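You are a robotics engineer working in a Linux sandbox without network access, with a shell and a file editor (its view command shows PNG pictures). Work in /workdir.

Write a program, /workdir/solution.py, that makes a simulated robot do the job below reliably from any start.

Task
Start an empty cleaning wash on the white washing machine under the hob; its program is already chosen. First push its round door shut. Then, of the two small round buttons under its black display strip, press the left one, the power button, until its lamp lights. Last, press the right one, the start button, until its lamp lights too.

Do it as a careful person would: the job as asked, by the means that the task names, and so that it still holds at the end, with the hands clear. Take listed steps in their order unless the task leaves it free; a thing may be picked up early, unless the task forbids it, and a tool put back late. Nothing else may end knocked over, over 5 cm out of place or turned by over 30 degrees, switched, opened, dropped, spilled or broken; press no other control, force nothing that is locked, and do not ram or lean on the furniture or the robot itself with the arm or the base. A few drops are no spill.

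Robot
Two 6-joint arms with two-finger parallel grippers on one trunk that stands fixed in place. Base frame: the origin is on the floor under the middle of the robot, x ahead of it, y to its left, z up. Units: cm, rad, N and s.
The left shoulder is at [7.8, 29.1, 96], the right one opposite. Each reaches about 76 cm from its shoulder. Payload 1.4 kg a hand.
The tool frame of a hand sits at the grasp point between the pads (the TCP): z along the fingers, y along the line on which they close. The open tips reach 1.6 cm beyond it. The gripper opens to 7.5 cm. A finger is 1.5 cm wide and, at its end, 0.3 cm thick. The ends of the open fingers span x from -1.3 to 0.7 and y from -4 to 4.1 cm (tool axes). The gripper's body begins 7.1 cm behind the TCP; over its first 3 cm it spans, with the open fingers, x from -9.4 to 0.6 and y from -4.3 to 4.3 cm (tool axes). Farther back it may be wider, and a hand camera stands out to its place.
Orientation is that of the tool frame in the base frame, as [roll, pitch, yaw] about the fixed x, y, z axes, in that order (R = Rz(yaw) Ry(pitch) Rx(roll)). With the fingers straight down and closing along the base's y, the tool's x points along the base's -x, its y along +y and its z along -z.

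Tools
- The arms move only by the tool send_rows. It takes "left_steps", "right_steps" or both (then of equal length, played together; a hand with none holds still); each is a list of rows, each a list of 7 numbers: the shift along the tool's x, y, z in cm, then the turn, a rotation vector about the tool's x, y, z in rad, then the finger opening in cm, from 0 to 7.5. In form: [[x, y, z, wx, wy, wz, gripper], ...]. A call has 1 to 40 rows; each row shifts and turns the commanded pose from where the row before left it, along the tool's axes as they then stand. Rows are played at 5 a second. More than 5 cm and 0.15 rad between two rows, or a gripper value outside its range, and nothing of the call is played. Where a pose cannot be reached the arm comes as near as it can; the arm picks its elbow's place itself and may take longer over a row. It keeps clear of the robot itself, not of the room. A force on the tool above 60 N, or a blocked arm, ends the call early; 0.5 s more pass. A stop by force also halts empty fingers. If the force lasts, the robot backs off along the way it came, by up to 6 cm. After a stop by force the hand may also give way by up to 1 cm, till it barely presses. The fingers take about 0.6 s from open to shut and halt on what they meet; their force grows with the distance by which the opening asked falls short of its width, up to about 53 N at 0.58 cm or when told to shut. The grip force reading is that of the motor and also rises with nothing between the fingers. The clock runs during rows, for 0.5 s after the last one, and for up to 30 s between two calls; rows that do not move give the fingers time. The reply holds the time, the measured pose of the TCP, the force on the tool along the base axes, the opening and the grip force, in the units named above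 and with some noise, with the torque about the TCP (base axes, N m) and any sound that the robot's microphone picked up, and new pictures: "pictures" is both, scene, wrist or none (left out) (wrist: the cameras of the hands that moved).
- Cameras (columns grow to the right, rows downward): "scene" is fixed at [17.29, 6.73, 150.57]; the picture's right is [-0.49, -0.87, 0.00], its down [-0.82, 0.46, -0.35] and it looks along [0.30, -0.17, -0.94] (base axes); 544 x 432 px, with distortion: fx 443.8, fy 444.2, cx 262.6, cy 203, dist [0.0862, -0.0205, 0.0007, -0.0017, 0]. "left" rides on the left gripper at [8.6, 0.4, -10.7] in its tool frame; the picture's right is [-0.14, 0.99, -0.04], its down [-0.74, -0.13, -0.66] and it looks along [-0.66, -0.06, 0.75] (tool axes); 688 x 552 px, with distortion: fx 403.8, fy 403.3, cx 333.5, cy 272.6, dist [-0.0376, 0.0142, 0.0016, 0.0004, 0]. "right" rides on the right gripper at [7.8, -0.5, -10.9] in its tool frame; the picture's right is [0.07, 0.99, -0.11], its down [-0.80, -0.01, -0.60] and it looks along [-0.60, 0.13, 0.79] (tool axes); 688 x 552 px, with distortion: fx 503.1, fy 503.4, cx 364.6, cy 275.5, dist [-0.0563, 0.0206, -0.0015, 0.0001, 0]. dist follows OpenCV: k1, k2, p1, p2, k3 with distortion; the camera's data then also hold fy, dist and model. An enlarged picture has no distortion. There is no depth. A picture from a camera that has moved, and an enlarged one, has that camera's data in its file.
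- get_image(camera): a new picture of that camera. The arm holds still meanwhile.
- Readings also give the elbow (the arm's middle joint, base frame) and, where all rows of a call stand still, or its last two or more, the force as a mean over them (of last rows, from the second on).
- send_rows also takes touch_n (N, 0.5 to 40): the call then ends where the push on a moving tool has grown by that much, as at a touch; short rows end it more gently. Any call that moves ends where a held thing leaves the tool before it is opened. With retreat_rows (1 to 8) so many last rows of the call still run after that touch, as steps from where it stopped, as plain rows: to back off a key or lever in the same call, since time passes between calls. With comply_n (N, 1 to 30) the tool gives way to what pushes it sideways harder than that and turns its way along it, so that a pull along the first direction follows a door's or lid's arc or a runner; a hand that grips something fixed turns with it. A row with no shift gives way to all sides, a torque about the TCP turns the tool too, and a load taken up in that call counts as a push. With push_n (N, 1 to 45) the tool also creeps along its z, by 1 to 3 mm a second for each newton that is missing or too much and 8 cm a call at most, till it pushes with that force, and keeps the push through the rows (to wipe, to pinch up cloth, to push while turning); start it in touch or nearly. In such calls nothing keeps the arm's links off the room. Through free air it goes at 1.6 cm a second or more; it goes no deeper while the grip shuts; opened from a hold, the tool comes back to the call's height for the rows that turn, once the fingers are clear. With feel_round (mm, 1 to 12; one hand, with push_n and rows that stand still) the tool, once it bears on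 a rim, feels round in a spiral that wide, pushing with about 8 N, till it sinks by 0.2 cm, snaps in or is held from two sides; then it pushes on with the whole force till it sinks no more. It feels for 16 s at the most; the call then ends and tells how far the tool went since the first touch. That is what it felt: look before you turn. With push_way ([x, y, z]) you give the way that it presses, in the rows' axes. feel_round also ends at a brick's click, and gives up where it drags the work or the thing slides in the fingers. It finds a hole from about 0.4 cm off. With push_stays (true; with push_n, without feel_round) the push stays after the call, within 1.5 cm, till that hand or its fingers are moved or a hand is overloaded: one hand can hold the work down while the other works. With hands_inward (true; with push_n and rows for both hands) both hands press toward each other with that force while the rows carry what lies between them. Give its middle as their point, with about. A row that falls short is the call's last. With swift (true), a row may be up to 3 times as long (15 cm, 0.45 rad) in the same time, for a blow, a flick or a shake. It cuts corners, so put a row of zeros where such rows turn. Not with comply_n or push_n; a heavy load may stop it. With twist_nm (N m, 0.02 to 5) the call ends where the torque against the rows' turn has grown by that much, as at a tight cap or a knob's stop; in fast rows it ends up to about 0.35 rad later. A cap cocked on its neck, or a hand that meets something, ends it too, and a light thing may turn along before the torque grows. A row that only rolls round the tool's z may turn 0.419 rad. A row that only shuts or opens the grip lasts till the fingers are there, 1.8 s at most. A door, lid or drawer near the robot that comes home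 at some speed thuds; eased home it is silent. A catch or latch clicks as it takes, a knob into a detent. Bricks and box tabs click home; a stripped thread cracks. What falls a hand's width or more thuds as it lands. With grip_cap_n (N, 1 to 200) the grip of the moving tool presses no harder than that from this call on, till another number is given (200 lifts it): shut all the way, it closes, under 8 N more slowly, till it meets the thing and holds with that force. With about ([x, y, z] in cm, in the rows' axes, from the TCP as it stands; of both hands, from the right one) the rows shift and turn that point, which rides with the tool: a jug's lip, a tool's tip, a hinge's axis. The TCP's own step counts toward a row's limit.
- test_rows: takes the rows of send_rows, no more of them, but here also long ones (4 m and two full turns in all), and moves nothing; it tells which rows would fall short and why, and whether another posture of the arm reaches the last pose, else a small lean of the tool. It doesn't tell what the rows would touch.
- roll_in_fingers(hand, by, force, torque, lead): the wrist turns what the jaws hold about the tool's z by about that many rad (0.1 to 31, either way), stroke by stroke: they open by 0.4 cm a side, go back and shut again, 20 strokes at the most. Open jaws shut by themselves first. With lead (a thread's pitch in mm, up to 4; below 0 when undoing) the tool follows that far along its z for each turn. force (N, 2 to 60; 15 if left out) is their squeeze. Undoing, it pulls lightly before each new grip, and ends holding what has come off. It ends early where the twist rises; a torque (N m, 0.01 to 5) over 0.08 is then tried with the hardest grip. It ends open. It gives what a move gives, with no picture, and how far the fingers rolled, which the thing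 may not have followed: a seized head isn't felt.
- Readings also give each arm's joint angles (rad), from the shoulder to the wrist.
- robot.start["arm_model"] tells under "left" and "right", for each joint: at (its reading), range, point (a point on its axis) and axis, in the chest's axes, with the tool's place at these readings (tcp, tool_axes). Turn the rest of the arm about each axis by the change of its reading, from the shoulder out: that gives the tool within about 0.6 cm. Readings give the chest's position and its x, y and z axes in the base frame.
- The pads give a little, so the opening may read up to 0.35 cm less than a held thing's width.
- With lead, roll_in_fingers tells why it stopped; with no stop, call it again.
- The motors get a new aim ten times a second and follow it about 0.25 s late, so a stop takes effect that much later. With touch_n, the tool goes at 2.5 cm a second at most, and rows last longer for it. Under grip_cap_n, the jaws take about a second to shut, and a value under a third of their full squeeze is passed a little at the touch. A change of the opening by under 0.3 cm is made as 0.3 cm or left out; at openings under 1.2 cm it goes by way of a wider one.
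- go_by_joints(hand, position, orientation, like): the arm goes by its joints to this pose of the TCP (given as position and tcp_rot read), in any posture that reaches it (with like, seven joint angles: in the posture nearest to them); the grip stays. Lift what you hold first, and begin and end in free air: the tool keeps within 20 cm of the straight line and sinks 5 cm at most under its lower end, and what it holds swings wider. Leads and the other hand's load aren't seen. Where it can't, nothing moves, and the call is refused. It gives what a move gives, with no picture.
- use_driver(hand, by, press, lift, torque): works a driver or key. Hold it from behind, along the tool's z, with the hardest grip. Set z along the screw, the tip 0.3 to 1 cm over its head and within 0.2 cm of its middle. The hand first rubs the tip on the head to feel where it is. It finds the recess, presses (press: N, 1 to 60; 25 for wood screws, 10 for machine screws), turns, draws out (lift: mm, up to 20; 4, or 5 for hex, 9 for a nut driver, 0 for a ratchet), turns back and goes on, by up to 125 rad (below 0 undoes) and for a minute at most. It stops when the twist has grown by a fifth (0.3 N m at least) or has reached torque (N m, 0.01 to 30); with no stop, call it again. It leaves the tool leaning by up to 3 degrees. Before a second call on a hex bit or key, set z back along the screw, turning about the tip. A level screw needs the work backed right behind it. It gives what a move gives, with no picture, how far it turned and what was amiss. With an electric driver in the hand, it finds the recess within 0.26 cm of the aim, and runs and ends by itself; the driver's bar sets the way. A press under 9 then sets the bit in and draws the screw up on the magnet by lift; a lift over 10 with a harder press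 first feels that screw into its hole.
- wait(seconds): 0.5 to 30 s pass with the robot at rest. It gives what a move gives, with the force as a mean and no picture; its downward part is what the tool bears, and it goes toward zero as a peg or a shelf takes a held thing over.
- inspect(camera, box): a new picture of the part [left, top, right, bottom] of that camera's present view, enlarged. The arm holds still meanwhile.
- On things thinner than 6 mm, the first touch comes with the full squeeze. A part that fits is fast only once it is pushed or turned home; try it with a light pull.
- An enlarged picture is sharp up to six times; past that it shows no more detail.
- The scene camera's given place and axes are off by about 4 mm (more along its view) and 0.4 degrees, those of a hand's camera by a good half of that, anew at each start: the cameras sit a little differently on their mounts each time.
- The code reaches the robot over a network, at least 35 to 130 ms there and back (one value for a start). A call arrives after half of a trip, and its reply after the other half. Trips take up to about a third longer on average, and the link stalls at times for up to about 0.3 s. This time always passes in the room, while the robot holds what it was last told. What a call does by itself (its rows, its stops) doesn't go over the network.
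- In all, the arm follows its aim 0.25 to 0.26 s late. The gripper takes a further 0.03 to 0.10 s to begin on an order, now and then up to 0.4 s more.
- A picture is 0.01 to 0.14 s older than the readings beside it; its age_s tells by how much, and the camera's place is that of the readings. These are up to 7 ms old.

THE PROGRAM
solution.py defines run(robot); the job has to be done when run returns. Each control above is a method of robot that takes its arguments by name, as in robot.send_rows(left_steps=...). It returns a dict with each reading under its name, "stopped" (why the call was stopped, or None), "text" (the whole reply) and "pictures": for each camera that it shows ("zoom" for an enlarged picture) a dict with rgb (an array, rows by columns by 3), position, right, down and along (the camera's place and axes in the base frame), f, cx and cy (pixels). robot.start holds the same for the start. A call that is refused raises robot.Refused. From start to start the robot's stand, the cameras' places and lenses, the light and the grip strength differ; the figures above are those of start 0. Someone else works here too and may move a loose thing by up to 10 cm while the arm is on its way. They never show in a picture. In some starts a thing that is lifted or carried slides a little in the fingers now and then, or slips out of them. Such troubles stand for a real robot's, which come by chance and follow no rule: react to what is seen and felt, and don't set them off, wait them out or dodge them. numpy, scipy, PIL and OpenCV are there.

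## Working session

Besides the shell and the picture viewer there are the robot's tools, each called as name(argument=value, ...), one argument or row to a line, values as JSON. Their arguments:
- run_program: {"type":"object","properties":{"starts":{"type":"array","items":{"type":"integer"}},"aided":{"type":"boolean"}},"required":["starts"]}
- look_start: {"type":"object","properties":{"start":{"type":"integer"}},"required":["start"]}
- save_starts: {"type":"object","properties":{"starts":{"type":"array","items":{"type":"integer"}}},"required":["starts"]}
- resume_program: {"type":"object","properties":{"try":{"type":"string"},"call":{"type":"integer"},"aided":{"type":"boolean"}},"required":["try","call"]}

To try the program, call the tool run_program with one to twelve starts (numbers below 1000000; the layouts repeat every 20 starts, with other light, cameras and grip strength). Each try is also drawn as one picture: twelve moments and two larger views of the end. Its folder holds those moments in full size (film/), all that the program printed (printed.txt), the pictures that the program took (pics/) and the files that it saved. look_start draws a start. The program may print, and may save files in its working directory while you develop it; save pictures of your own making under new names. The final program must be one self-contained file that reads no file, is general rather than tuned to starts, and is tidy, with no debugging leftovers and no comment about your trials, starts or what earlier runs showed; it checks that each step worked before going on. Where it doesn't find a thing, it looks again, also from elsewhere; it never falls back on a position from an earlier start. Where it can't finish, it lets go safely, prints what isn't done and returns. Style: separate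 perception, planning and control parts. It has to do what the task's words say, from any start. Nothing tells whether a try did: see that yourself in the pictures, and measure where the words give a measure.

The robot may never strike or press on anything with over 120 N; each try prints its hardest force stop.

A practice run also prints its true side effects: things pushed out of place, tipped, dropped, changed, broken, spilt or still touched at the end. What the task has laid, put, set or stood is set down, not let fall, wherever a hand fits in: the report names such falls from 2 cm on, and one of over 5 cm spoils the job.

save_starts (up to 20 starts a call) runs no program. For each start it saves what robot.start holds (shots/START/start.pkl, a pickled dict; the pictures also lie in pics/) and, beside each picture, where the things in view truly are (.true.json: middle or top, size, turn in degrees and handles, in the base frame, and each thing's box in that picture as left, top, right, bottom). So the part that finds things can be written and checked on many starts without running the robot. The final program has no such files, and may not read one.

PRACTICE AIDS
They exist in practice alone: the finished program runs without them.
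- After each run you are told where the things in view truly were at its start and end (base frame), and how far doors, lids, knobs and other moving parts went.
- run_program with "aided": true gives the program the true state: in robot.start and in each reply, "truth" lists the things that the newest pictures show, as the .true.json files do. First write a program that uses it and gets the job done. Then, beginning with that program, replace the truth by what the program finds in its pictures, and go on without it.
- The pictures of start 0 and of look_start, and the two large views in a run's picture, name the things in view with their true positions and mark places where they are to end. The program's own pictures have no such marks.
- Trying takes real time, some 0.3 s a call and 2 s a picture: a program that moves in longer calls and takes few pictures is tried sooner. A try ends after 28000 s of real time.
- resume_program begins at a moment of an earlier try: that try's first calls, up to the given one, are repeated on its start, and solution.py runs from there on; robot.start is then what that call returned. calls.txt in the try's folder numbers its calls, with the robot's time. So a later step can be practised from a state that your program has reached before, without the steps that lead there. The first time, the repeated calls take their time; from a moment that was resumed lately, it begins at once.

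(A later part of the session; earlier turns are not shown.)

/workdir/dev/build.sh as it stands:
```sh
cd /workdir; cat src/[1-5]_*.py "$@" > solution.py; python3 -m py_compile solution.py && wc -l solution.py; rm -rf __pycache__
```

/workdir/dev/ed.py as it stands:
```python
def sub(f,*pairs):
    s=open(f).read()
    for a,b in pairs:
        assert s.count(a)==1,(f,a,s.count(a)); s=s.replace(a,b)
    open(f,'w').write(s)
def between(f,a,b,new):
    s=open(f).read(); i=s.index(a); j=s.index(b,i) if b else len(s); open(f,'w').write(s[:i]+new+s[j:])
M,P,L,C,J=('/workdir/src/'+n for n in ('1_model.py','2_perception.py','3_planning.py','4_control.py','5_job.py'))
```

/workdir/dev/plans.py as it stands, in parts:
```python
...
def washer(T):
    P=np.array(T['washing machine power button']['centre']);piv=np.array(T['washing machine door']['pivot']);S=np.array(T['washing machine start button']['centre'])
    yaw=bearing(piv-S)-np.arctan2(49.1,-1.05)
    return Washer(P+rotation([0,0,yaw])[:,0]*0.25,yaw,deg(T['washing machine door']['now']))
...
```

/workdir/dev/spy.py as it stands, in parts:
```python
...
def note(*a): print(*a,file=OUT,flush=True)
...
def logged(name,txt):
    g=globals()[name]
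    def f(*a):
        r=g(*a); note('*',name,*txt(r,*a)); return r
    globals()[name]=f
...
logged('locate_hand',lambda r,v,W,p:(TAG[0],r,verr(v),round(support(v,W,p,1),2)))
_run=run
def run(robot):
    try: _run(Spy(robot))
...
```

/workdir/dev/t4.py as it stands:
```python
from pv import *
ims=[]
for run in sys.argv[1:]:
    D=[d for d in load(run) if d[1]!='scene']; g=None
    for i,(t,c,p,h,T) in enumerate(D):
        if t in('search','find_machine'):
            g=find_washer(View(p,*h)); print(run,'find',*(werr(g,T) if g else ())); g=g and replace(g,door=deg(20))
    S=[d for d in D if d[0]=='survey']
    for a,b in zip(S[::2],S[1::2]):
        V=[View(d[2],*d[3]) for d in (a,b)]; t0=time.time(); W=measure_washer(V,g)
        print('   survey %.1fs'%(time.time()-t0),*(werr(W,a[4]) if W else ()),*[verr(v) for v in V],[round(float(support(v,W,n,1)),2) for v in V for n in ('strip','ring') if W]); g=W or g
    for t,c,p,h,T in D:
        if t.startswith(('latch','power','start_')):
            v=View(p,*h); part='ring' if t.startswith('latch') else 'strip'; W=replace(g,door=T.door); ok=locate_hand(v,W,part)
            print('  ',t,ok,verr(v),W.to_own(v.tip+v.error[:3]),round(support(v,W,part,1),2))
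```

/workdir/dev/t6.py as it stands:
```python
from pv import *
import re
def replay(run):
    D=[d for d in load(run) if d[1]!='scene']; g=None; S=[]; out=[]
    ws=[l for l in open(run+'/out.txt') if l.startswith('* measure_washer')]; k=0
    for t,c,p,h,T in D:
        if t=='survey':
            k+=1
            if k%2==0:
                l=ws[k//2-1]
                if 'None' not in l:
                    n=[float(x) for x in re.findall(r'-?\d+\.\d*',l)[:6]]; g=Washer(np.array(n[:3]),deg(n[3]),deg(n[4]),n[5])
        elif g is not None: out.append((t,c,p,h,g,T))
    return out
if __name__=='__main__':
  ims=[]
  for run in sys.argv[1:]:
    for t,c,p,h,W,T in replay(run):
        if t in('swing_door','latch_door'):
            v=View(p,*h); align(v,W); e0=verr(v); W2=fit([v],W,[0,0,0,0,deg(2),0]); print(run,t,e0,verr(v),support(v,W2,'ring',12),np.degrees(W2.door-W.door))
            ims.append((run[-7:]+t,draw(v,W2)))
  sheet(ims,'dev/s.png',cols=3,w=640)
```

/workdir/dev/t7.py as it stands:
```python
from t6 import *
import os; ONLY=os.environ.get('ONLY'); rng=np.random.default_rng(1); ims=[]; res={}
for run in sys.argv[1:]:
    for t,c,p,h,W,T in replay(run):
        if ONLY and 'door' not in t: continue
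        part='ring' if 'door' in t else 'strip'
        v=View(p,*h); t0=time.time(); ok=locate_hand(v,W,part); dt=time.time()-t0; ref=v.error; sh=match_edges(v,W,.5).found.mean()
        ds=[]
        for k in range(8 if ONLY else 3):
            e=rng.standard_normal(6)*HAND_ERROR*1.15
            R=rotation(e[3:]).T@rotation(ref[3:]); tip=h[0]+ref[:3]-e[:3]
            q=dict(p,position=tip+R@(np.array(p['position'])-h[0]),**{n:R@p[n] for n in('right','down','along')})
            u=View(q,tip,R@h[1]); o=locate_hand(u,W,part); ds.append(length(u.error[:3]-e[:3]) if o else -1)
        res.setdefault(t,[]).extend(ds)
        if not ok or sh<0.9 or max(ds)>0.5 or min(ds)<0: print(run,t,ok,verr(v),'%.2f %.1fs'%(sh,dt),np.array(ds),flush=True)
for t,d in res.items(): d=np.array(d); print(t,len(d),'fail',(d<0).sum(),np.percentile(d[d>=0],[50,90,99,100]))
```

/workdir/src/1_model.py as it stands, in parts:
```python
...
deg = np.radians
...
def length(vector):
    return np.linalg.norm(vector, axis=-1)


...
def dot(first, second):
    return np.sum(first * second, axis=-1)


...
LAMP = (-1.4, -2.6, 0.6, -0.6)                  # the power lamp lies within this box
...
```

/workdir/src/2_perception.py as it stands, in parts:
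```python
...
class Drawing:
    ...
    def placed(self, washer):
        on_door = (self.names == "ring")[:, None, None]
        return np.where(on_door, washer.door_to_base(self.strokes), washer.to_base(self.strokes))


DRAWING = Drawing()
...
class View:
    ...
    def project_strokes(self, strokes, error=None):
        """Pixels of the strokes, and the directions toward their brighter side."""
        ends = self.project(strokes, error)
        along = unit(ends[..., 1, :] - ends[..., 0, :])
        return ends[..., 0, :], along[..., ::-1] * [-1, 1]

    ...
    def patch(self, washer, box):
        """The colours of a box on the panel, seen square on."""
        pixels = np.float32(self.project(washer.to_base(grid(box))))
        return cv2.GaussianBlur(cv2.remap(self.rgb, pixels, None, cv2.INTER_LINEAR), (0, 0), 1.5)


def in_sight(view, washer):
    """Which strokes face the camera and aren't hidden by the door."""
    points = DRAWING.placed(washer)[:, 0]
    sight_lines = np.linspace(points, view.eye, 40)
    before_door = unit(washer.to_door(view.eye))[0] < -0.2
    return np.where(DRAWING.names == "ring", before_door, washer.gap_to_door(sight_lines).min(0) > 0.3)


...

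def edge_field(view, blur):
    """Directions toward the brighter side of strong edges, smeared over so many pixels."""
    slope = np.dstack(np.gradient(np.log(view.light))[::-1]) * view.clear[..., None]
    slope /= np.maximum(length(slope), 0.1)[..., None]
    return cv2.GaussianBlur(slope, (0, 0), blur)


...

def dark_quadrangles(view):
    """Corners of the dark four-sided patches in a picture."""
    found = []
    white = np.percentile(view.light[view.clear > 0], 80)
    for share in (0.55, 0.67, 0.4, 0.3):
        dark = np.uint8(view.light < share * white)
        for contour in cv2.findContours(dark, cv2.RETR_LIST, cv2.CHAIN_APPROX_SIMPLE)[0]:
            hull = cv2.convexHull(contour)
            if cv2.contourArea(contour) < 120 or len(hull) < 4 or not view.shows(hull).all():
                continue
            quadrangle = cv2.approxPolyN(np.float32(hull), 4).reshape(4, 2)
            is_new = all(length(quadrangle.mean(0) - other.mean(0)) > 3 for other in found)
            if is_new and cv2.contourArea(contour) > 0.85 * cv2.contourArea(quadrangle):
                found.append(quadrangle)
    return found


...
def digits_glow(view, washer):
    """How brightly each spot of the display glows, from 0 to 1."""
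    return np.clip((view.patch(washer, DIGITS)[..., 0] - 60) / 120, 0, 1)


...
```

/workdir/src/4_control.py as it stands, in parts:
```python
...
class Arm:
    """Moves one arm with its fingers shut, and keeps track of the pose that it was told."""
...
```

View /workdir/dev/s.png

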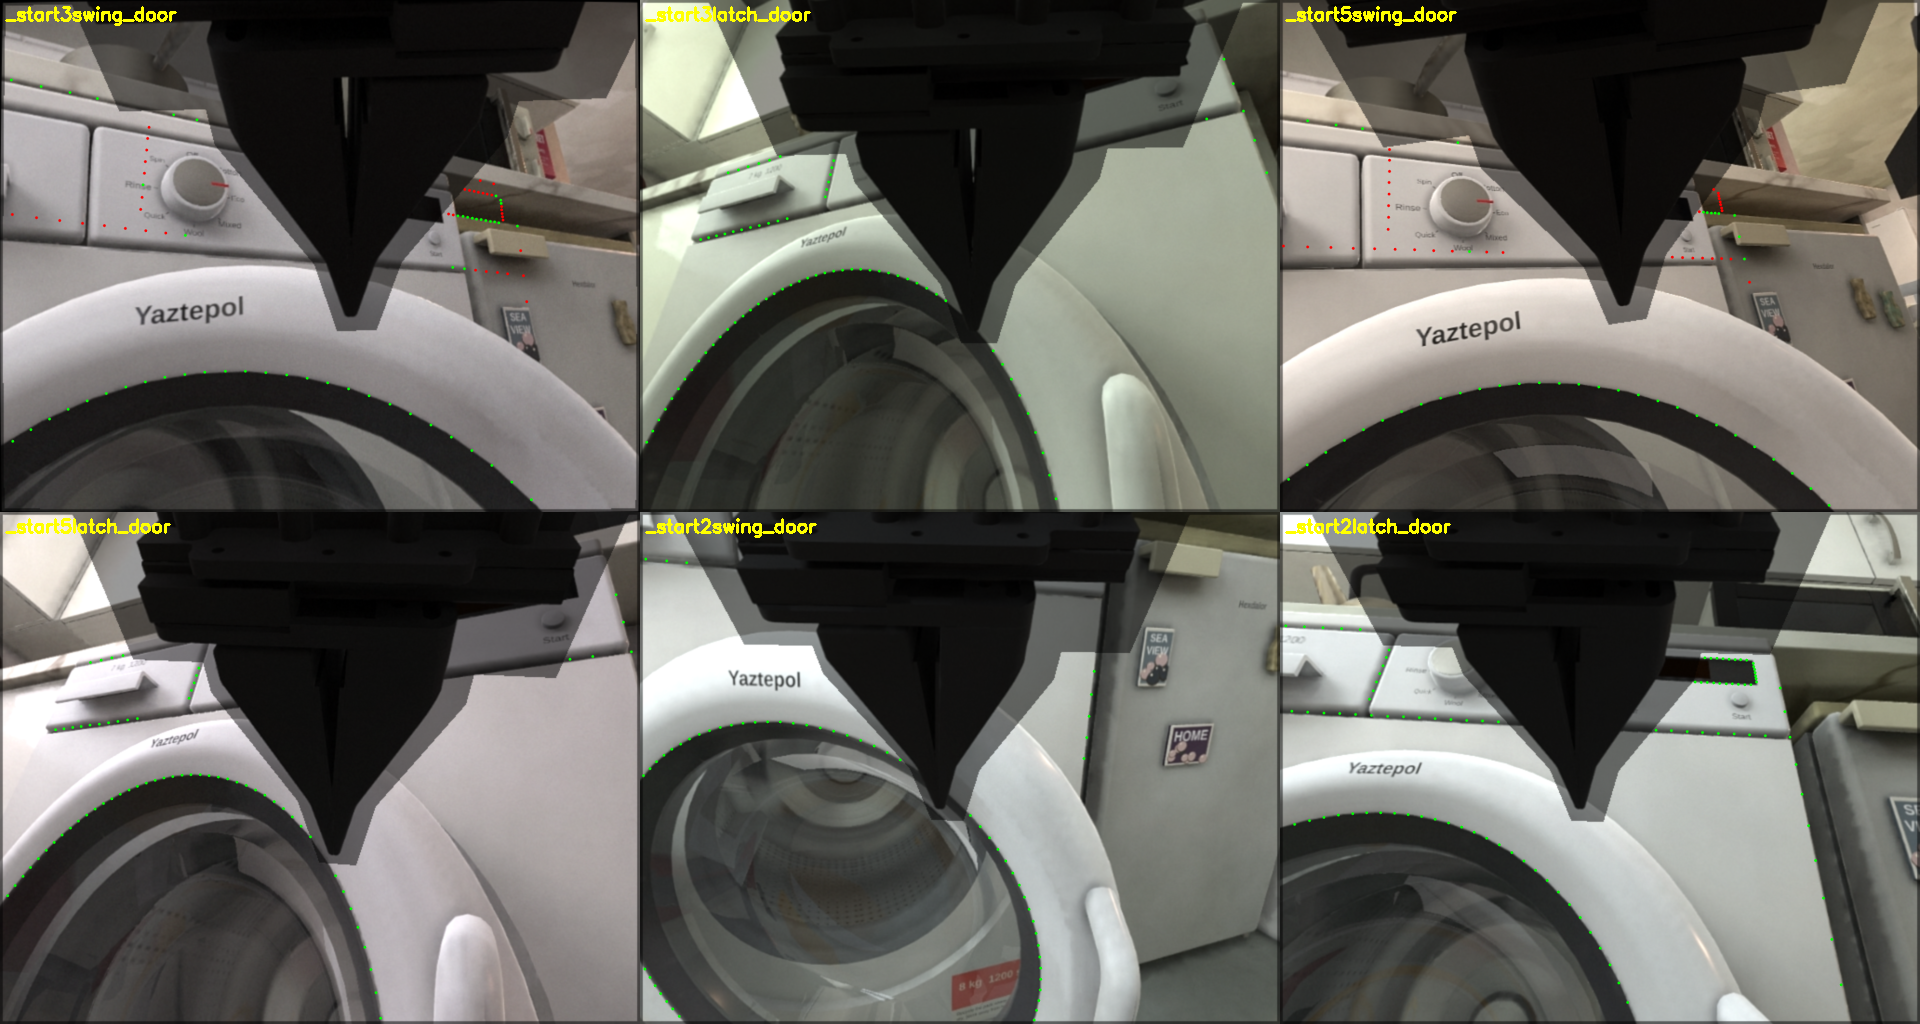

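```bash
cd /workdir && python3 - <<'E'
from sys import path; path.insert(0,'dev')
from ed import *
between(P,'def edge_field(','def dark_quadrangles','''def doubled(directions):
    """Directions at twice their angle, so that the two flanks of a seam agree."""
    x, y = np.moveaxis(directions, -1, 0)
    return np.stack([x * x - y * y, 2 * x * y], -1)


def edge_field(view, blur):
    """Directions across strong edges, plain and doubled, smeared over so many pixels."""
    slope = np.dstack(np.gradient(np.log(view.light))[::-1]) * view.clear[..., None]
    slope /= np.maximum(length(slope), 0.1)[..., None]
    field = cv2.GaussianBlur(np.dstack([slope, doubled(slope)]), (0, 0), blur)
    field[[0, -1]] = field[:, [0, -1]] = 0
    return field


def agreement(field, pixels, normals, is_seam=False):
    """How well each stroke agrees with the edges around it."""
    x, y = np.moveaxis(np.int32(np.clip(pixels + 0.5, 0, np.subtract(field.shape[1::-1], 1))), -1, 0)
    around = field[y, x]
    return np.where(is_seam, dot(around[..., 2:], doubled(normals)), dot(around[..., :2], normals))


def align(view, washer, breadth=1.2):
    """Search widely for the camera's error that lays the drawing roughly over the picture."""
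    chosen = np.flatnonzero(in_sight(view, washer))[::2]
    strokes, is_seam = DRAWING.placed(washer)[chosen], DRAWING.names[chosen] == "seam"
    nearness = 1 / length(strokes[:, 0] - view.eye)
    random = np.random.default_rng(0)
    errors = np.zeros((3000, 6))
    for blur, jitter in ((10, breadth), (7, 0.25 * breadth), (4, 0.15), (2.5, 0.07)):
        errors = errors + jitter * random.standard_normal(errors.shape)
        drawn = view.project_strokes(strokes, view.expected_error + errors * view.spread)
        score = agreement(edge_field(view, blur), *drawn, is_seam) @ nearness
        score /= 1 + 0.01 * dot(errors, errors)
        errors = np.repeat(errors[np.argsort(-score)[:30]], 40, axis=0)
    view.error = view.expected_error + errors[0] * view.spread


def search_door(views, washer):
    """The machine with the door at the angle at which its ring agrees best with the views."""
    candidates = [replace(washer, door=angle) for angle in deg(np.arange(90))]
    scores = np.zeros(len(candidates))
    for view in views:
        field = edge_field(view, 3)
        for i, candidate in enumerate(candidates):
            ring = DRAWING.placed(candidate)[(DRAWING.names == "ring") & in_sight(view, candidate)]
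            scores[i] += agreement(field, *view.project_strokes(ring)).sum()
    return candidates[scores.argmax()]


''')
E
export PYTHONDONTWRITEBYTECODE=1 ONLY=1; (python3 dev/t7.py runs/014_start* > /tmp/a.txt & python3 dev/t7.py runs/012_start{1,3,18} runs/013_start{2,5} > /tmp/b.txt; wait); cat /tmp/a.txt /tmp/b.txt; python3 dev/t4.py runs/014_start* runs/013_start{2,5}
```

```text
runs/014_start22 swing_door True [ 0.78 -0.52  0.27 -0.08 -2.42  0.77] 1.00 0.4s [0.25 0.23 0.22 0.41 0.5  0.75 0.1  0.16]
runs/014_start4 swing_door True [ 0.63  0.18 -1.44  1.21  3.   -0.2 ] 1.00 0.3s [0.25 0.86 0.93 1.25 0.35 0.7  0.6  1.42]
runs/014_start6 swing_door True [ 0.92 -0.85 -0.58 -0.22  5.02 -0.05] 1.00 0.3s [0.01 0.02 0.   0.02 0.01 2.19 0.02 0.01]
runs/014_start7 latch_door True [ 0.37 -0.32 -0.3  -0.52  0.49 -0.36] 1.00 0.4s [0.26 0.18 0.15 0.62 0.06 0.31 0.11 0.15]
runs/014_start8 latch_door True [-0.45 -0.82  1.28 -1.73 -0.48 -1.05] 1.00 0.4s [0.53 0.03 0.11 0.18 0.43 0.04 0.04 0.47]
runs/014_start9 swing_door True [ 0.24  0.35 -0.28  0.16  3.47 -1.15] 1.00 0.3s [0.1  0.04 0.02 0.04 0.03 0.01 0.03 1.7 ]
runs/014_start9 latch_door True [ 0.87 -0.67 -0.31 -1.29  2.17  0.22] 1.00 0.4s [0.66 0.45 1.98 1.46 0.24 0.6  0.03 0.18]
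swing_door 48 fail 0 [0.03 0.88 1.96 2.19]
latch_door 56 fail 0 [0.06 0.5  1.69 1.98]
runs/012_start18 swing_door True [ 0.22 -0.61 -0.26  0.8   4.66  0.54] 1.00 0.3s [0.04 2.79 0.02 0.02 0.03 0.03 0.01 0.01]
runs/012_start18 latch_door True [ 0.7  -0.89 -0.3  -4.39  3.26 -0.37] 1.00 0.4s [0.1  0.66 0.05 2.45 0.12 1.77 0.16 0.34]
swing_door 40 fail 0 [0.03 0.1  1.84 2.79]
latch_door 40 fail 0 [0.05 0.2  2.18 2.45]
runs/014_start22 find d [0.25 0.23 1.02] yaw 2.2 door 0.0/30.0 sc 1.000
   survey 2.4s [-0.24  0.34 -0.14  1.65  1.73 -2.09] [ 0.26 -0.34  0.13 -1.9  -2.09  0.84] []
   survey 2.4s d [ 0.02 -0.02  0.17] yaw 0.4 door 29.9/30.0 sc 0.999 [-0.23  0.07 -0.03  0.44  2.37 -2.61] [ 0.21 -0.07  0.05 -2.36 -1.17  1.02] [1.0, 1.0, 1.0, 0.0]
   survey 2.4s d [-0.16 -0.38  0.19] yaw 0.5 door 6.4/6.3 sc 0.998 [ 0.24 -0.24  0.02 -2.02 -1.87  1.16] [-0.24  0.25 -0.01  1.86  1.81 -2.12] [1.0, 0.87, 1.0, 1.0]
   survey 2.5s d [-0.14 -0.34  0.23] yaw 0.6 door -0.0/-0.0 sc 0.999 [ 0.23 -0.24  0.08 -2.01 -1.9   1.15] [-0.23  0.25 -0.09  1.8   1.65 -2.1 ] [1.0, 0.93, 1.0, 1.0]
   latch_door True [-0.1  -1.16  0.92 -0.6  -1.06 -0.28] [-14.21   2.6  -15.77] 1.0
   latch_door True [-0.14 -1.21  0.94 -0.62 -1.03 -0.35] [-15.84   2.68 -15.99] 1.0
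   power_is_on True [-0.14 -0.8   1.1  -0.78 -1.04 -0.26] [-10.24  -2.91   4.35] 1.0
runs/014_start4 find d [ 1.02 -0.03  1.73] yaw 1.0 door 0.0/30.0 sc 1.000
   survey 2.4s d [ 0.28  0.07 -0.  ] yaw 1.4 door 30.0/30.0 sc 0.997 [-0.42  0.69 -0.35  4.44  3.81 -1.57] [ 0.39 -0.52  0.38  0.24 -1.99 -0.25] [1.0, 1.0, 1.0, 0.0]
   survey 2.3s d [ 0.47 -0.11  0.21] yaw 1.1 door 3.6/3.7 sc 0.997 [-0.39  0.61 -0.6   5.21  3.23 -1.74] [ 0.39 -0.62  0.61  0.25 -2.05 -0.45] [1.0, 1.0, 1.0, 0.0]
   survey 2.3s d [ 0.5  -0.2   0.17] yaw 1.2 door -0.1/-0.0 sc 0.997 [ 0.37 -0.54  0.52  0.01 -1.98 -0.04] [-0.38  0.55 -0.54  5.22  3.25 -1.37] [1.0, 0.0, 1.0, 1.0]
   latch_door True [-0.08 -0.84  0.97  1.42 -2.11  0.44] [-12.41  -1.46 -20.22] 1.0
   power_is_on True [ 1.65  0.5  -2.72  7.98  2.68  0.99] [-8.89 -0.61  5.93] 1.0
runs/014_start6 find d [ 0.4  -2.18  0.58] yaw -2.2 door 0.0/30.0 sc 1.000
   survey 2.5s d [ 0.76 -0.97  0.16] yaw -0.8 door 30.1/30.0 sc 0.999 [ 0.19  0.13 -0.21  1.05  1.98  1.43] [-0.18 -0.16  0.26  0.16 -2.53 -0.79] [1.0, 1.0, 1.0, 0.0]
   survey 2.5s d [ 0.74 -1.03  0.12] yaw -0.9 door 4.8/4.6 sc 0.999 [ 0.14  0.18 -0.17  1.04  2.    1.33] [-0.11 -0.21  0.22  0.1  -2.47 -1.04] [1.0, 1.0, 1.0, 0.0]
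   survey 2.5s d [ 0.79 -1.12  0.06] yaw -1.1 door 0.1/-0.0 sc 0.999 [-0.1  -0.2   0.1   0.14 -2.47 -0.79] [ 0.1   0.2  -0.1   1.08  2.13  1.27] [1.0, 0.88, 1.0, 1.0]
   latch_door True [-0.24 -1.05  0.86  0.44 -1.42 -1.87] [-13.07  -1.27 -20.42] 1.0
   power_is_on True [ 0.39 -0.51 -1.53  1.91  4.21  0.48] [-9.29 -1.83  6.89] 1.0
runs/014_start7 find d [ 0.24 -1.04 -1.64] yaw -1.7 door 0.0/30.0 sc 1.000
   survey 2.4s d [ 0.1  -0.3  -0.45] yaw -0.7 door 30.0/30.0 sc 1.000 [ 0.06 -0.07  0.49 -1.3  -2.35  0.75] [-0.06  0.05 -0.44  0.27 -0.57 -0.37] [1.0, 1.0, 1.0, 0.0]
   survey 2.3s d [ 0.09 -0.25 -0.53] yaw -0.7 door 3.9/3.8 sc 1.001 [ 0.05 -0.1   0.47 -0.95 -2.28  0.64] [-0.05  0.1  -0.47  0.23 -0.46 -0.36] [1.0, 1.0, 1.0, 0.0]
   survey 2.3s d [ 0.15 -0.38 -0.49] yaw -0.8 door -0.0/-0.0 sc 1.001 [-0.13  0.15 -0.5   0.23 -0.54 -0.11] [ 0.12 -0.15  0.48 -0.8  -2.41  0.9 ] [1.0, 0.0, 1.0, 1.0]
   latch_door True [ 0.32 -0.47 -0.23 -0.52  0.5  -0.46] [-12.51  -0.72 -21.69] 1.0
   power_is_on True [-1.17  0.15  0.76 -1.2   0.26  0.83] [-11.    -2.34   3.81] 1.0
runs/014_start8 find d [0.7  0.44 1.02] yaw 1.1 door -0.0/30.0 sc 1.000
   survey 2.4s d [ 0.32 -0.59  0.21] yaw -0.4 door 30.0/30.0 sc 0.999 [-0.13  0.31 -0.2   2.05  3.77 -1.8 ] [ 0.14 -0.32  0.24 -1.95 -2.11  1.23] [1.0, 1.0, 1.0, 0.0]
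   survey 2.5s d [ 0.37 -0.78  0.27] yaw -0.6 door 3.9/3.7 sc 0.999 [-0.16  0.25 -0.29  2.09  3.72 -2.29] [ 0.16 -0.25  0.29 -1.81 -2.34  1.23] [1.0, 1.0, 1.0, 0.93]
   survey 2.6s d [ 0.44 -0.67  0.15] yaw -0.4 door -0.1/-0.0 sc 0.999 [ 0.07 -0.21  0.23 -2.   -2.39  1.62] [-0.13  0.23 -0.36  2.6   3.52 -1.68] [1.0, 1.0, 1.0, 1.0]
   latch_door True [-0.32 -0.85  1.1  -1.82 -0.53 -0.69] [-12.73  -1.79 -20.15] 1.0
   power_is_on True [ 0.9   0.14 -2.3   6.18  2.85 -0.58] [-9.39 -1.29  6.21] 1.0
runs/014_start9 find d [ 0.2  -0.27  0.12] yaw -0.6 door -0.0/30.0 sc 1.000
   survey 2.4s d [0.26 0.01 0.34] yaw -0.2 door 29.9/30.0 sc 0.998 [ 0.1   0.35 -0.13  0.06  2.6   0.6 ] [-0.1  -0.35  0.16  0.4   1.71  0.14] [1.0, 1.0, 1.0, 0.0]
   survey 2.5s d [0.2  0.07 0.33] yaw -0.2 door 4.4/4.3 sc 0.999 [ 0.07  0.3  -0.17  0.19  2.74  0.2 ] [-0.07 -0.29  0.18  0.43  1.79  0.18] [1.0, 1.0, 1.0, 0.9]
   survey 2.4s d [0.27 0.06 0.25] yaw -0.1 door 0.0/-0.0 sc 0.999 [-0.14 -0.27  0.17  0.29  1.74  0.44] [ 0.11  0.29 -0.24  0.15  2.68  0.52] [1.0, 1.0, 1.0, 1.0]
   latch_door True [ 0.86 -0.73 -0.39 -1.31  2.16  0.25] [-12.17  -0.58 -21.78] 1.0
   power_is_on True [ 0.52  0.61 -1.69  1.79  2.32 -1.89] [-9.88 -1.46  6.7 ] 1.0
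runs/013_start2 find d [-0.22  0.82  1.17] yaw 2.5 door 0.0/30.0 sc 1.000
   survey 2.4s d [-0.33  0.2   0.08] yaw 0.8 door 30.0/30.0 sc 0.998 [-0.21  0.31 -0.34  0.94  1.89 -1.82] [ 0.21 -0.31  0.36 -1.97 -2.31  0.84] [1.0, 1.0, 1.0, 0.0]
   survey 2.3s d [-0.25 -0.18  0.11] yaw 0.4 door 5.5/5.4 sc 0.999 [ 0.26 -0.28  0.33 -1.91 -2.36  0.96] [-0.26  0.29 -0.32  1.14  1.99 -2.27] [1.0, 0.88, 1.0, 1.0]
   survey 2.5s d [-0.23 -0.08  0.08] yaw 0.5 door -0.0/-0.0 sc 0.999 [ 0.23 -0.25  0.32 -1.92 -2.37  1.1 ] [-0.24  0.26 -0.36  1.19  2.03 -2.09] [1.0, 0.92, 1.0, 1.0]
   latch_door True [-0.66 -0.98  0.61 -0.71 -1.28 -0.81] [-14.32   2.57 -16.02] 1.0
   power_is_on True [-0.75 -0.48  0.74 -0.81 -1.12  0.05] [-10.79  -2.4    9.21] 1.0
runs/013_start5 find d [ 0.24  0.78 -0.75] yaw 0.6 door 0.0/30.0 sc 1.000
   survey 2.4s d [ 0.06 -0.15 -0.03] yaw 0.0 door 30.0/30.0 sc 1.001 [-0.12 -0.3  -0.01 -1.3  -0.54 -0.28] [ 0.12  0.29  0.05  0.18 -0.76 -0.22] [1.0, 1.0, 1.0, 0.0]
   survey 2.3s d [ 0.14 -0.12 -0.09] yaw -0.3 door 7.2/7.3 sc 1.001 [-0.18 -0.23 -0.02 -1.26 -0.51 -0.72] [ 0.18  0.23  0.02 -0.01 -0.58 -0.44] [1.0, 1.0, 1.0, 0.0]
   survey 2.2s d [ 0.19 -0.23 -0.05] yaw -0.3 door -0.1/-0.0 sc 1.001 [ 0.16  0.3  -0.09  0.24 -0.9  -0.12] [-0.17 -0.29  0.07 -1.25 -0.46 -0.82] [1.0, 0.0, 1.0, 1.0]
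   latch_door True [ 0.22 -0.51  0.22 -0.51 -0.33 -0.27] [-14.59  -0.44 -21.38] 1.0
   power_is_on True [-0.15 -0.02 -0.3  -0.64 -1.68 -1.56] [-10.03  -2.03   8.35] 1.0
```

```bash
cd /workdir && python3 - <<'E'
from sys import path; path.insert(0,'dev')
from ed import *
sub('dev/spy.py',("_run=run\n","""_press=Arm.press
def press(self,point,normal,**k):
    r=_press(self,point,normal,**k); note('* pressed',TAG[0],self.side,r,'off',(self.tip-point)@SPY[0].job.washer.axes,'give %.1f'%length(self.aim[0]-self.tip),(self.reading[self.side+'_force']@SPY[0].job.washer.axes).round()); return r
Arm.press=press
logged('lamp_is_lit',lambda r,v,W:(r,round(float(v.patch(W,LAMP)[...,1].max()/np.median(v.patch(W,LAMP)[...,1])),2),round(float(digits_glow(v,W).mean()),3)))
logged('digits_differ',lambda r,a,b,W:(r,round(float(np.mean(np.abs(digits_glow(a,W)-digits_glow(b,W))>0.5)),4)))
_run=run
"""))
E
sh dev/build.sh dev/spy.py
```

```text
1107 solution.py
```

run_program(
  starts=[4,10,11,12,13,14],
  aided=true,
)

```text
start 4: the program ran to its end; ended at 174 s after 99 calls; force stops 0; side effects: none; picture: runs/015_start4/film.png
truly, at the start (base frame, cm): washing machine door middle [56.3, 7.8, 44.1], turned to 30.0 degrees (shut 0.0, open 130.0); washing machine power button middle [55.0, -13.4, 76.0], slid to -0.0 (shut 0.0, open 0.2); washing machine start button middle [48.5, -21.7, 76.0], slid to -0.0 (shut 0.0, open 0.2); quilted pot grip middle [60.6, -29.7, 92.8]; microwave door middle [47.4, -52.0, 105.4], turned to 0.0 degrees (shut 0.0, open 95.0); seaside fridge magnet middle [41.9, -42.0, 65.9], turned -128.0 degrees; gas hob front left knob middle [68.8, -24.3, 92.9], turned to 0.0 degrees (shut 0.0, open 160.0); washing machine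 program dial middle [63.9, -0.8, 77.6], turned to 90.0 degrees (shut 0.0, open 315.0)
truly, at the end (base frame, cm): washing machine door middle [64.1, -1.8, 44.1], turned to 0.0 degrees (shut 0.0, open 130.0); washing machine power button middle [55.0, -13.4, 76.0], slid to -0.0 (shut 0.0, open 0.2); washing machine start button middle [48.5, -21.7, 76.0], slid to -0.0 (shut 0.0, open 0.2); microwave door middle [47.4, -52.0, 105.4], turned to 0.0 degrees (shut 0.0, open 95.0); quilted pot grip middle [60.6, -29.7, 92.8]; gas hob front left knob middle [68.8, -24.3, 92.9], turned to 0.0 degrees (shut 0.0, open 160.0)
truly, parts that move: washing machine door turns from 0 (shut) to 130 (open) degrees: 30 at the start, -0 to 30 on the way, 0 at the end; washing machine power button slides from 0 (shut) to 2 (open) mm: -0 at the start, -0 to 1.1 on the way, -0 at the end; washing machine start button slides from 0 (shut) to 2 (open) mm: -0 at the start, -0 to 1.2 on the way, -0 at the end; microwave door turns from 0 (shut) to 95 (open) degrees: 0 at the start, 0 to 0 on the way, 0 at the end; gas hob front left knob turns from 0 (shut) to 160 (open) degrees: 0 at the start, 0 to 0 on the way, 0 at the end; washing machine program dial turns from 0 (shut) to 315 (open) degrees: 90 at the start, 90 to 90 on the way, 90 at the end; microwave power dial turns from 0 (shut) to 180 (open) degrees: 180 at the start, 180 to 180 on the way, 180 at the end; microwave timer dial turns from 0 (shut) to 240 (open) degrees: 0 at the start, 0 to 0 on the way, 0 at the end
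The door is shut, the power lamp is lit and the display is counting down.

start 10: the program ran to its end; ended at 157 s after 89 calls; force stops 0; side effects: none; picture: runs/015_start10/film.png
truly, at the start (base frame, cm): washing machine door middle [59.7, 2.4, 44.9], turned to 30.0 degrees (shut 0.0, open 130.0); washing machine power button middle [55.5, -18.4, 76.7], slid to -0.0 (shut 0.0, open 0.2); washing machine start button middle [47.9, -25.7, 76.7], slid to -0.0 (shut 0.0, open 0.2); quilted pot grip middle [58.7, -35.3, 93.6]; microwave door middle [42.6, -55.6, 106.2], turned to 0.0 degrees (shut 0.0, open 95.0); gas hob front left knob middle [67.7, -31.1, 93.7], turned to 0.0 degrees (shut 0.0, open 160.0); seaside fridge magnet middle [38.5, -44.8, 66.7], turned -136.0 degrees; washing machine program dial middle [66.1, -7.1, 78.3], turned to 90.0 degrees (shut 0.0, open 315.0)
truly, at the end (base frame, cm): washing machine door middle [66.1, -8.1, 44.9], turned to 0.0 degrees (shut 0.0, open 130.0); washing machine power button middle [55.5, -18.4, 76.7], slid to -0.0 (shut 0.0, open 0.2); washing machine start button middle [47.9, -25.7, 76.7], slid to -0.0 (shut 0.0, open 0.2); microwave door middle [42.6, -55.6, 106.2], turned to 0.0 degrees (shut 0.0, open 95.0); quilted pot grip middle [58.7, -35.3, 93.6]; gas hob front left knob middle [67.7, -31.1, 93.7], turned to 0.0 degrees (shut 0.0, open 160.0); seaside fridge magnet middle [38.5, -44.8, 66.7], turned -136.0 degrees
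truly, parts that move: washing machine door turns from 0 (shut) to 130 (open) degrees: 30 at the start, -0 to 30 on the way, 0 at the end; washing machine power button slides from 0 (shut) to 2 (open) mm: -0 at the start, -0 to 2 on the way, -0 at the end; washing machine start button slides from 0 (shut) to 2 (open) mm: -0 at the start, -0 to 2 on the way, -0 at the end; microwave door turns from 0 (shut) to 95 (open) degrees: 0 at the start, 0 to 0 on the way, 0 at the end; gas hob front left knob turns from 0 (shut) to 160 (open) degrees: 0 at the start, 0 to 0 on the way, 0 at the end; washing machine program dial turns from 0 (shut) to 315 (open) degrees: 90 at the start, 90 to 90 on the way, 90 at the end; microwave power dial turns from 0 (shut) to 180 (open) degrees: 180 at the start, 180 to 180 on the way, 180 at the end; microwave timer dial turns from 0 (shut) to 240 (open) degrees: 0 at the start, 0 to 0 on the way, 0 at the end
Attempt broken off: the left hand fell short.
The door is shut, the power lamp is lit and the display is counting down.

start 11: the program ran to its end; ended at 187 s after 105 calls; force stops 0; side effects: none; picture: runs/015_start11/film.png
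truly, at the start (base frame, cm): washing machine door middle [59.5, -1.9, 44.4], turned to 30.0 degrees (shut 0.0, open 130.0); washing machine power button middle [53.6, -22.3, 76.2], slid to -0.0 (shut 0.0, open 0.2); washing machine start button middle [45.5, -29.0, 76.2], slid to -0.0 (shut 0.0, open 0.2); quilted pot grip middle [55.5, -39.4, 93.1]; seaside fridge magnet middle [34.6, -47.3, 66.2], turned -141.0 degrees; washing machine program dial middle [65.1, -11.9, 77.8], turned to 90.0 degrees (shut 0.0, open 315.0)
truly, at the end (base frame, cm): washing machine door middle [65.0, -13.0, 44.4], turned to 0.0 degrees (shut 0.0, open 130.0); washing machine power button middle [53.6, -22.3, 76.2], slid to -0.0 (shut 0.0, open 0.2); washing machine start button middle [45.5, -29.0, 76.2], slid to -0.0 (shut 0.0, open 0.2); quilted pot grip middle [55.5, -39.4, 93.1]; microwave door middle [37.8, -58.3, 105.7], turned to 0.0 degrees (shut 0.0, open 95.0); gas hob front left knob middle [64.7, -36.0, 93.2], turned to 0.0 degrees (shut 0.0, open 160.0)
truly, parts that move: washing machine door turns from 0 (shut) to 130 (open) degrees: 30 at the start, -0 to 30 on the way, 0 at the end; washing machine power button slides from 0 (shut) to 2 (open) mm: -0 at the start, -0 to 2 on the way, -0 at the end; washing machine start button slides from 0 (shut) to 2 (open) mm: -0 at the start, -0 to 1.6 on the way, -0 at the end; washing machine program dial turns from 0 (shut) to 315 (open) degrees: 90 at the start, 90 to 90 on the way, 90 at the end; microwave door turns from 0 (shut) to 95 (open) degrees: 0 at the start, 0 to 0 on the way, 0 at the end; gas hob front left knob turns from 0 (shut) to 160 (open) degrees: 0 at the start, 0 to 0 on the way, 0 at the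 end; washing machine soap drawer slides from 0 (shut) to 200 (open) mm: 0 at the start, 0 to 0 on the way, 0 at the end; washing machine drum turns from 0 (shut) to 120 (open) degrees: 0 at the start, 0 to 0 on the way, 0 at the end
The door is shut, the power lamp is lit and the display is counting down.

start 12: the program ran to its end; ended at 179 s after 103 calls; force stops 0; side effects: none; picture: runs/015_start12/film.png
truly, at the start (base frame, cm): washing machine door middle [57.2, 6.3, 44.4], turned to 30.0 degrees (shut 0.0, open 130.0); washing machine power button middle [55.6, -14.9, 76.2], slid to -0.0 (shut 0.0, open 0.2); washing machine start button middle [49.1, -23.1, 76.2], slid to -0.0 (shut 0.0, open 0.2); quilted pot grip middle [61.0, -31.2, 93.1]; seaside fridge magnet middle [42.2, -43.2, 66.2], turned -129.0 degrees; microwave door middle [47.6, -53.4, 105.7], turned to 0.0 degrees (shut 0.0, open 95.0); gas hob front left knob middle [69.4, -25.9, 93.2], turned to 0.0 degrees (shut 0.0, open 160.0); washing machine program dial middle [64.7, -2.3, 77.8], turned to 90.0 degrees (shut 0.0, open 315.0)
truly, at the end (base frame, cm): washing machine door middle [64.9, -3.3, 44.4], turned to 0.0 degrees (shut 0.0, open 130.0); washing machine power button middle [55.6, -14.9, 76.2], slid to -0.0 (shut 0.0, open 0.2); washing machine start button middle [49.1, -23.1, 76.2], slid to -0.0 (shut 0.0, open 0.2); microwave door middle [47.6, -53.4, 105.7], turned to 0.0 degrees (shut 0.0, open 95.0); quilted pot grip middle [61.0, -31.2, 93.1]; gas hob front left knob middle [69.4, -25.9, 93.2], turned to 0.0 degrees (shut 0.0, open 160.0)
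truly, parts that move: washing machine door turns from 0 (shut) to 130 (open) degrees: 30 at the start, -0 to 30 on the way, 0 at the end; washing machine power button slides from 0 (shut) to 2 (open) mm: -0 at the start, -0 to 2 on the way, -0 at the end; washing machine start button slides from 0 (shut) to 2 (open) mm: -0 at the start, -0 to 1.3 on the way, -0 at the end; microwave door turns from 0 (shut) to 95 (open) degrees: 0 at the start, 0 to 0 on the way, 0 at the end; gas hob front left knob turns from 0 (shut) to 160 (open) degrees: 0 at the start, 0 to 0 on the way, 0 at the end; washing machine program dial turns from 0 (shut) to 315 (open) degrees: 90 at the start, 90 to 90 on the way, 90 at the end; microwave power dial turns from 0 (shut) to 180 (open) degrees: 180 at the start, 180 to 180 on the way, 180 at the end; microwave timer dial turns from 0 (shut) to 240 (open) degrees: 0 at the start, 0 to 0 on the way, 0 at the end
The door is shut, the power lamp is lit and the display is counting down.

start 13: the program ran to its end; ended at 162 s after 89 calls; force stops 0; side effects: none; picture: runs/015_start13/film.png
truly, at the start (base frame, cm): washing machine door middle [56.2, 10.6, 43.7], turned to 30.0 degrees (shut 0.0, open 130.0); washing machine power button middle [53.4, -10.5, 75.6], slid to -0.0 (shut 0.0, open 0.2); washing machine start button middle [46.3, -18.3, 75.6], slid to -0.0 (shut 0.0, open 0.2); quilted pot grip middle [57.8, -27.1, 92.4]; microwave door middle [43.1, -48.5, 105.0], turned to 0.0 degrees (shut 0.0, open 95.0); gas hob front left knob middle [66.5, -22.3, 92.5], turned to 0.0 degrees (shut 0.0, open 160.0); seaside fridge magnet middle [38.3, -38.0, 65.5], turned -132.0 degrees; washing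 machine program dial middle [63.2, 1.5, 77.2], turned to 90.0 degrees (shut 0.0, open 315.0); grey worktop board middle [49.3, -67.4, 91.1], turned -42.0 degrees; owl fridge magnet middle [20.6, -57.1, 67.5], turned -132.0 degrees
truly, at the end (base frame, cm): washing machine door middle [63.3, 0.5, 43.7], turned to 0.0 degrees (shut 0.0, open 130.0); washing machine power button middle [53.4, -10.5, 75.6], slid to -0.0 (shut 0.0, open 0.2); washing machine start button middle [46.3, -18.3, 75.6], slid to -0.0 (shut 0.0, open 0.2); microwave door middle [43.1, -48.5, 105.0], turned to 0.0 degrees (shut 0.0, open 95.0); quilted pot grip middle [57.8, -27.1, 92.4]; gas hob front left knob middle [66.5, -22.3, 92.5], turned to 0.0 degrees (shut 0.0, open 160.0); seaside fridge magnet middle [38.3, -38.0, 65.5], turned -132.0 degrees
truly, parts that move: washing machine door turns from 0 (shut) to 130 (open) degrees: 30 at the start, 0 to 30 on the way, 0 at the end; washing machine power button slides from 0 (shut) to 2 (open) mm: -0 at the start, -0 to 1 on the way, -0 at the end; washing machine start button slides from 0 (shut) to 2 (open) mm: -0 at the start, -0 to 0.9 on the way, -0 at the end; microwave door turns from 0 (shut) to 95 (open) degrees: 0 at the start, 0 to 0 on the way, 0 at the end; gas hob front left knob turns from 0 (shut) to 160 (open) degrees: 0 at the start, 0 to 0 on the way, 0 at the end; washing machine program dial turns from 0 (shut) to 315 (open) degrees: 90 at the start, 90 to 90 on the way, 90 at the end; microwave power dial turns from 0 (shut) to 180 (open) degrees: 180 at the start, 180 to 180 on the way, 180 at the end; microwave timer dial turns from 0 (shut) to 240 (open) degrees: 0 at the start, 0 to 0 on the way, 0 at the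 end
The door is shut, the power lamp is lit and the display is counting down.

start 14: the program ran to its end; ended at 171 s after 101 calls; force stops 0; side effects: none; picture: runs/015_start14/film.png
truly, at the start (base frame, cm): washing machine door middle [54.4, 0.2, 44.7], turned to 30.0 degrees (shut 0.0, open 130.0); washing machine power button middle [48.4, -20.2, 76.6], slid to -0.0 (shut 0.0, open 0.2); washing machine start button middle [40.2, -26.8, 76.6], slid to -0.0 (shut 0.0, open 0.2); quilted pot grip middle [50.2, -37.3, 93.4]; seaside fridge magnet middle [29.3, -45.1, 66.5], turned -141.0 degrees; microwave door middle [32.4, -56.2, 106.0], turned to 0.0 degrees (shut 0.0, open 95.0); gas hob front left knob middle [59.5, -33.9, 93.5], turned to 0.0 degrees (shut 0.0, open 160.0); washing machine program dial middle [59.9, -9.8, 78.2], turned to 90.0 degrees (shut 0.0, open 315.0); microwave timer dial middle [14.8, -68.4, 101.2], turned to 0.0 degrees (shut 0.0, open 240.0)
truly, at the end (base frame, cm): washing machine door middle [59.8, -10.9, 44.7], turned to 0.0 degrees (shut 0.0, open 130.0); washing machine power button middle [48.4, -20.2, 76.6], slid to -0.0 (shut 0.0, open 0.2); washing machine start button middle [40.2, -26.8, 76.6], slid to -0.0 (shut 0.0, open 0.2); quilted pot grip middle [50.2, -37.3, 93.4]; microwave door middle [32.4, -56.2, 106.0], turned to 0.0 degrees (shut 0.0, open 95.0); gas hob front left knob middle [59.5, -33.9, 93.5], turned to 0.0 degrees (shut 0.0, open 160.0); gas hob back left knob middle [67.0, -43.2, 93.5], turned to 0.0 degrees (shut 0.0, open 160.0); seaside fridge magnet middle [29.3, -45.1, 66.5], turned -141.0 degrees; microwave timer dial middle [14.8, -68.4, 101.2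], turned to 0.0 degrees (shut 0.0, open 240.0); washing machine program dial middle [59.9, -9.8, 78.2], turned to 90.0 degrees (shut 0.0, open 315.0)
truly, parts that move: washing machine door turns from 0 (shut) to 130 (open) degrees: 30 at the start, -0 to 30 on the way, 0 at the end; washing machine power button slides from 0 (shut) to 2 (open) mm: -0 at the start, -0 to 2 on the way, -0 at the end; washing machine start button slides from 0 (shut) to 2 (open) mm: -0 at the start, -0 to 1.2 on the way, -0 at the end; microwave door turns from 0 (shut) to 95 (open) degrees: 0 at the start, 0 to 0 on the way, 0 at the end; gas hob front left knob turns from 0 (shut) to 160 (open) degrees: 0 at the start, 0 to 0 on the way, 0 at the end; washing machine program dial turns from 0 (shut) to 315 (open) degrees: 90 at the start, 90 to 90 on the way, 90 at the end; microwave timer dial turns from 0 (shut) to 240 (open) degrees: 0 at the start, 0 to 0 on the way, 0 at the end; washing machine soap drawer slides from 0 (shut) to 200 (open) mm: 0 at the start, 0 to 0 on the way, 0 at the end
The door is shut, the power lamp is lit and the display is counting down.
```

```bash
cd /workdir && for d in runs/015_*; do echo == $d; grep -E "pressed|lamp_is|digits_d|False|None|test:" $d/out.txt | cut -c1-150; done
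```

```text
== runs/015_start10
* door_is_shut False
* pressed latch_door left True off [ 1.18 -0.17  0.09] give 2.3 [-23.  -1.  17.]
* pressed press_button_power left True off [ 0.15 -0.01 -0.04] give 1.7 [-12.  -0.   6.]
* lamp_is_lit True 1.66 0.432
* pressed press_button_start left True off [ 0.31 -0.02 -0.02] give 1.8 [-12.   1.   6.]
* digits_differ True 0.0838
== runs/015_start11
* measure_washer None
* pressed latch_door right True off [ 2.11 -0.72 -0.61] give 8.2 [-18.   5.  -0.]
* pressed press_button_power left True off [ 0.17 -0.06  0.04] give 0.9 [-17.  -1.   8.]
* lamp_is_lit True 1.54 0.403
* pressed press_button_start left True off [ 0.27  0.04 -0.01] give 0.7 [-8. -0.  4.]
* digits_differ True 0.0953
== runs/015_start12
* pressed latch_door right True off [ 1.93 -0.73  0.01] give 9.7 [-24.   3.   2.]
* pressed press_button_power left True off [0.26 0.02 0.11] give 0.8 [-10.   0.   6.]
* lamp_is_lit True 1.54 0.409
* pressed press_button_start left True off [ 0.3  -0.12 -0.02] give 0.7 [-6.  1.  4.]
* digits_differ True 0.0933
== runs/015_start13
* pressed latch_door right True off [ 1.38 -0.23  0.05] give 5.8 [-10.   2.  -1.]
* pressed press_button_power left True off [-0.39  0.01  0.03] give 0.7 [-4.  0.  4.]
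* lamp_is_lit True 1.73 0.375
* pressed press_button_start left True off [-0.22 -0.    0.02] give 0.8 [-4.  1.  3.]
* digits_differ False 0.0
* digits_differ True 0.096
== runs/015_start14
* pressed latch_door right True off [ 2.51 -0.64 -0.18] give 9.6 [-18.   3.   1.]
* pressed press_button_power left True off [-0.14 -0.03  0.2 ] give 0.6 [-10.  -0.   5.]
* lamp_is_lit True 1.73 0.392
* pressed press_button_start left True off [-0.1  -0.   -0.08] give 0.5 [-8.  0.  3.]
* digits_differ False 0.0
* digits_differ True 0.0983
== runs/015_start4
* pressed latch_door right True off [ 1.97 -0.7  -0.2 ] give 8.3 [-20.   4.   2.]
* pressed press_button_power left True off [-0.09  0.03  0.01] give 1.0 [-15.   0.   8.]
* lamp_is_lit True 1.65 0.379
* pressed press_button_start left True off [ 0.15  0.04 -0.16] give 0.7 [-12.   3.   6.]
* digits_differ True 0.0962
```

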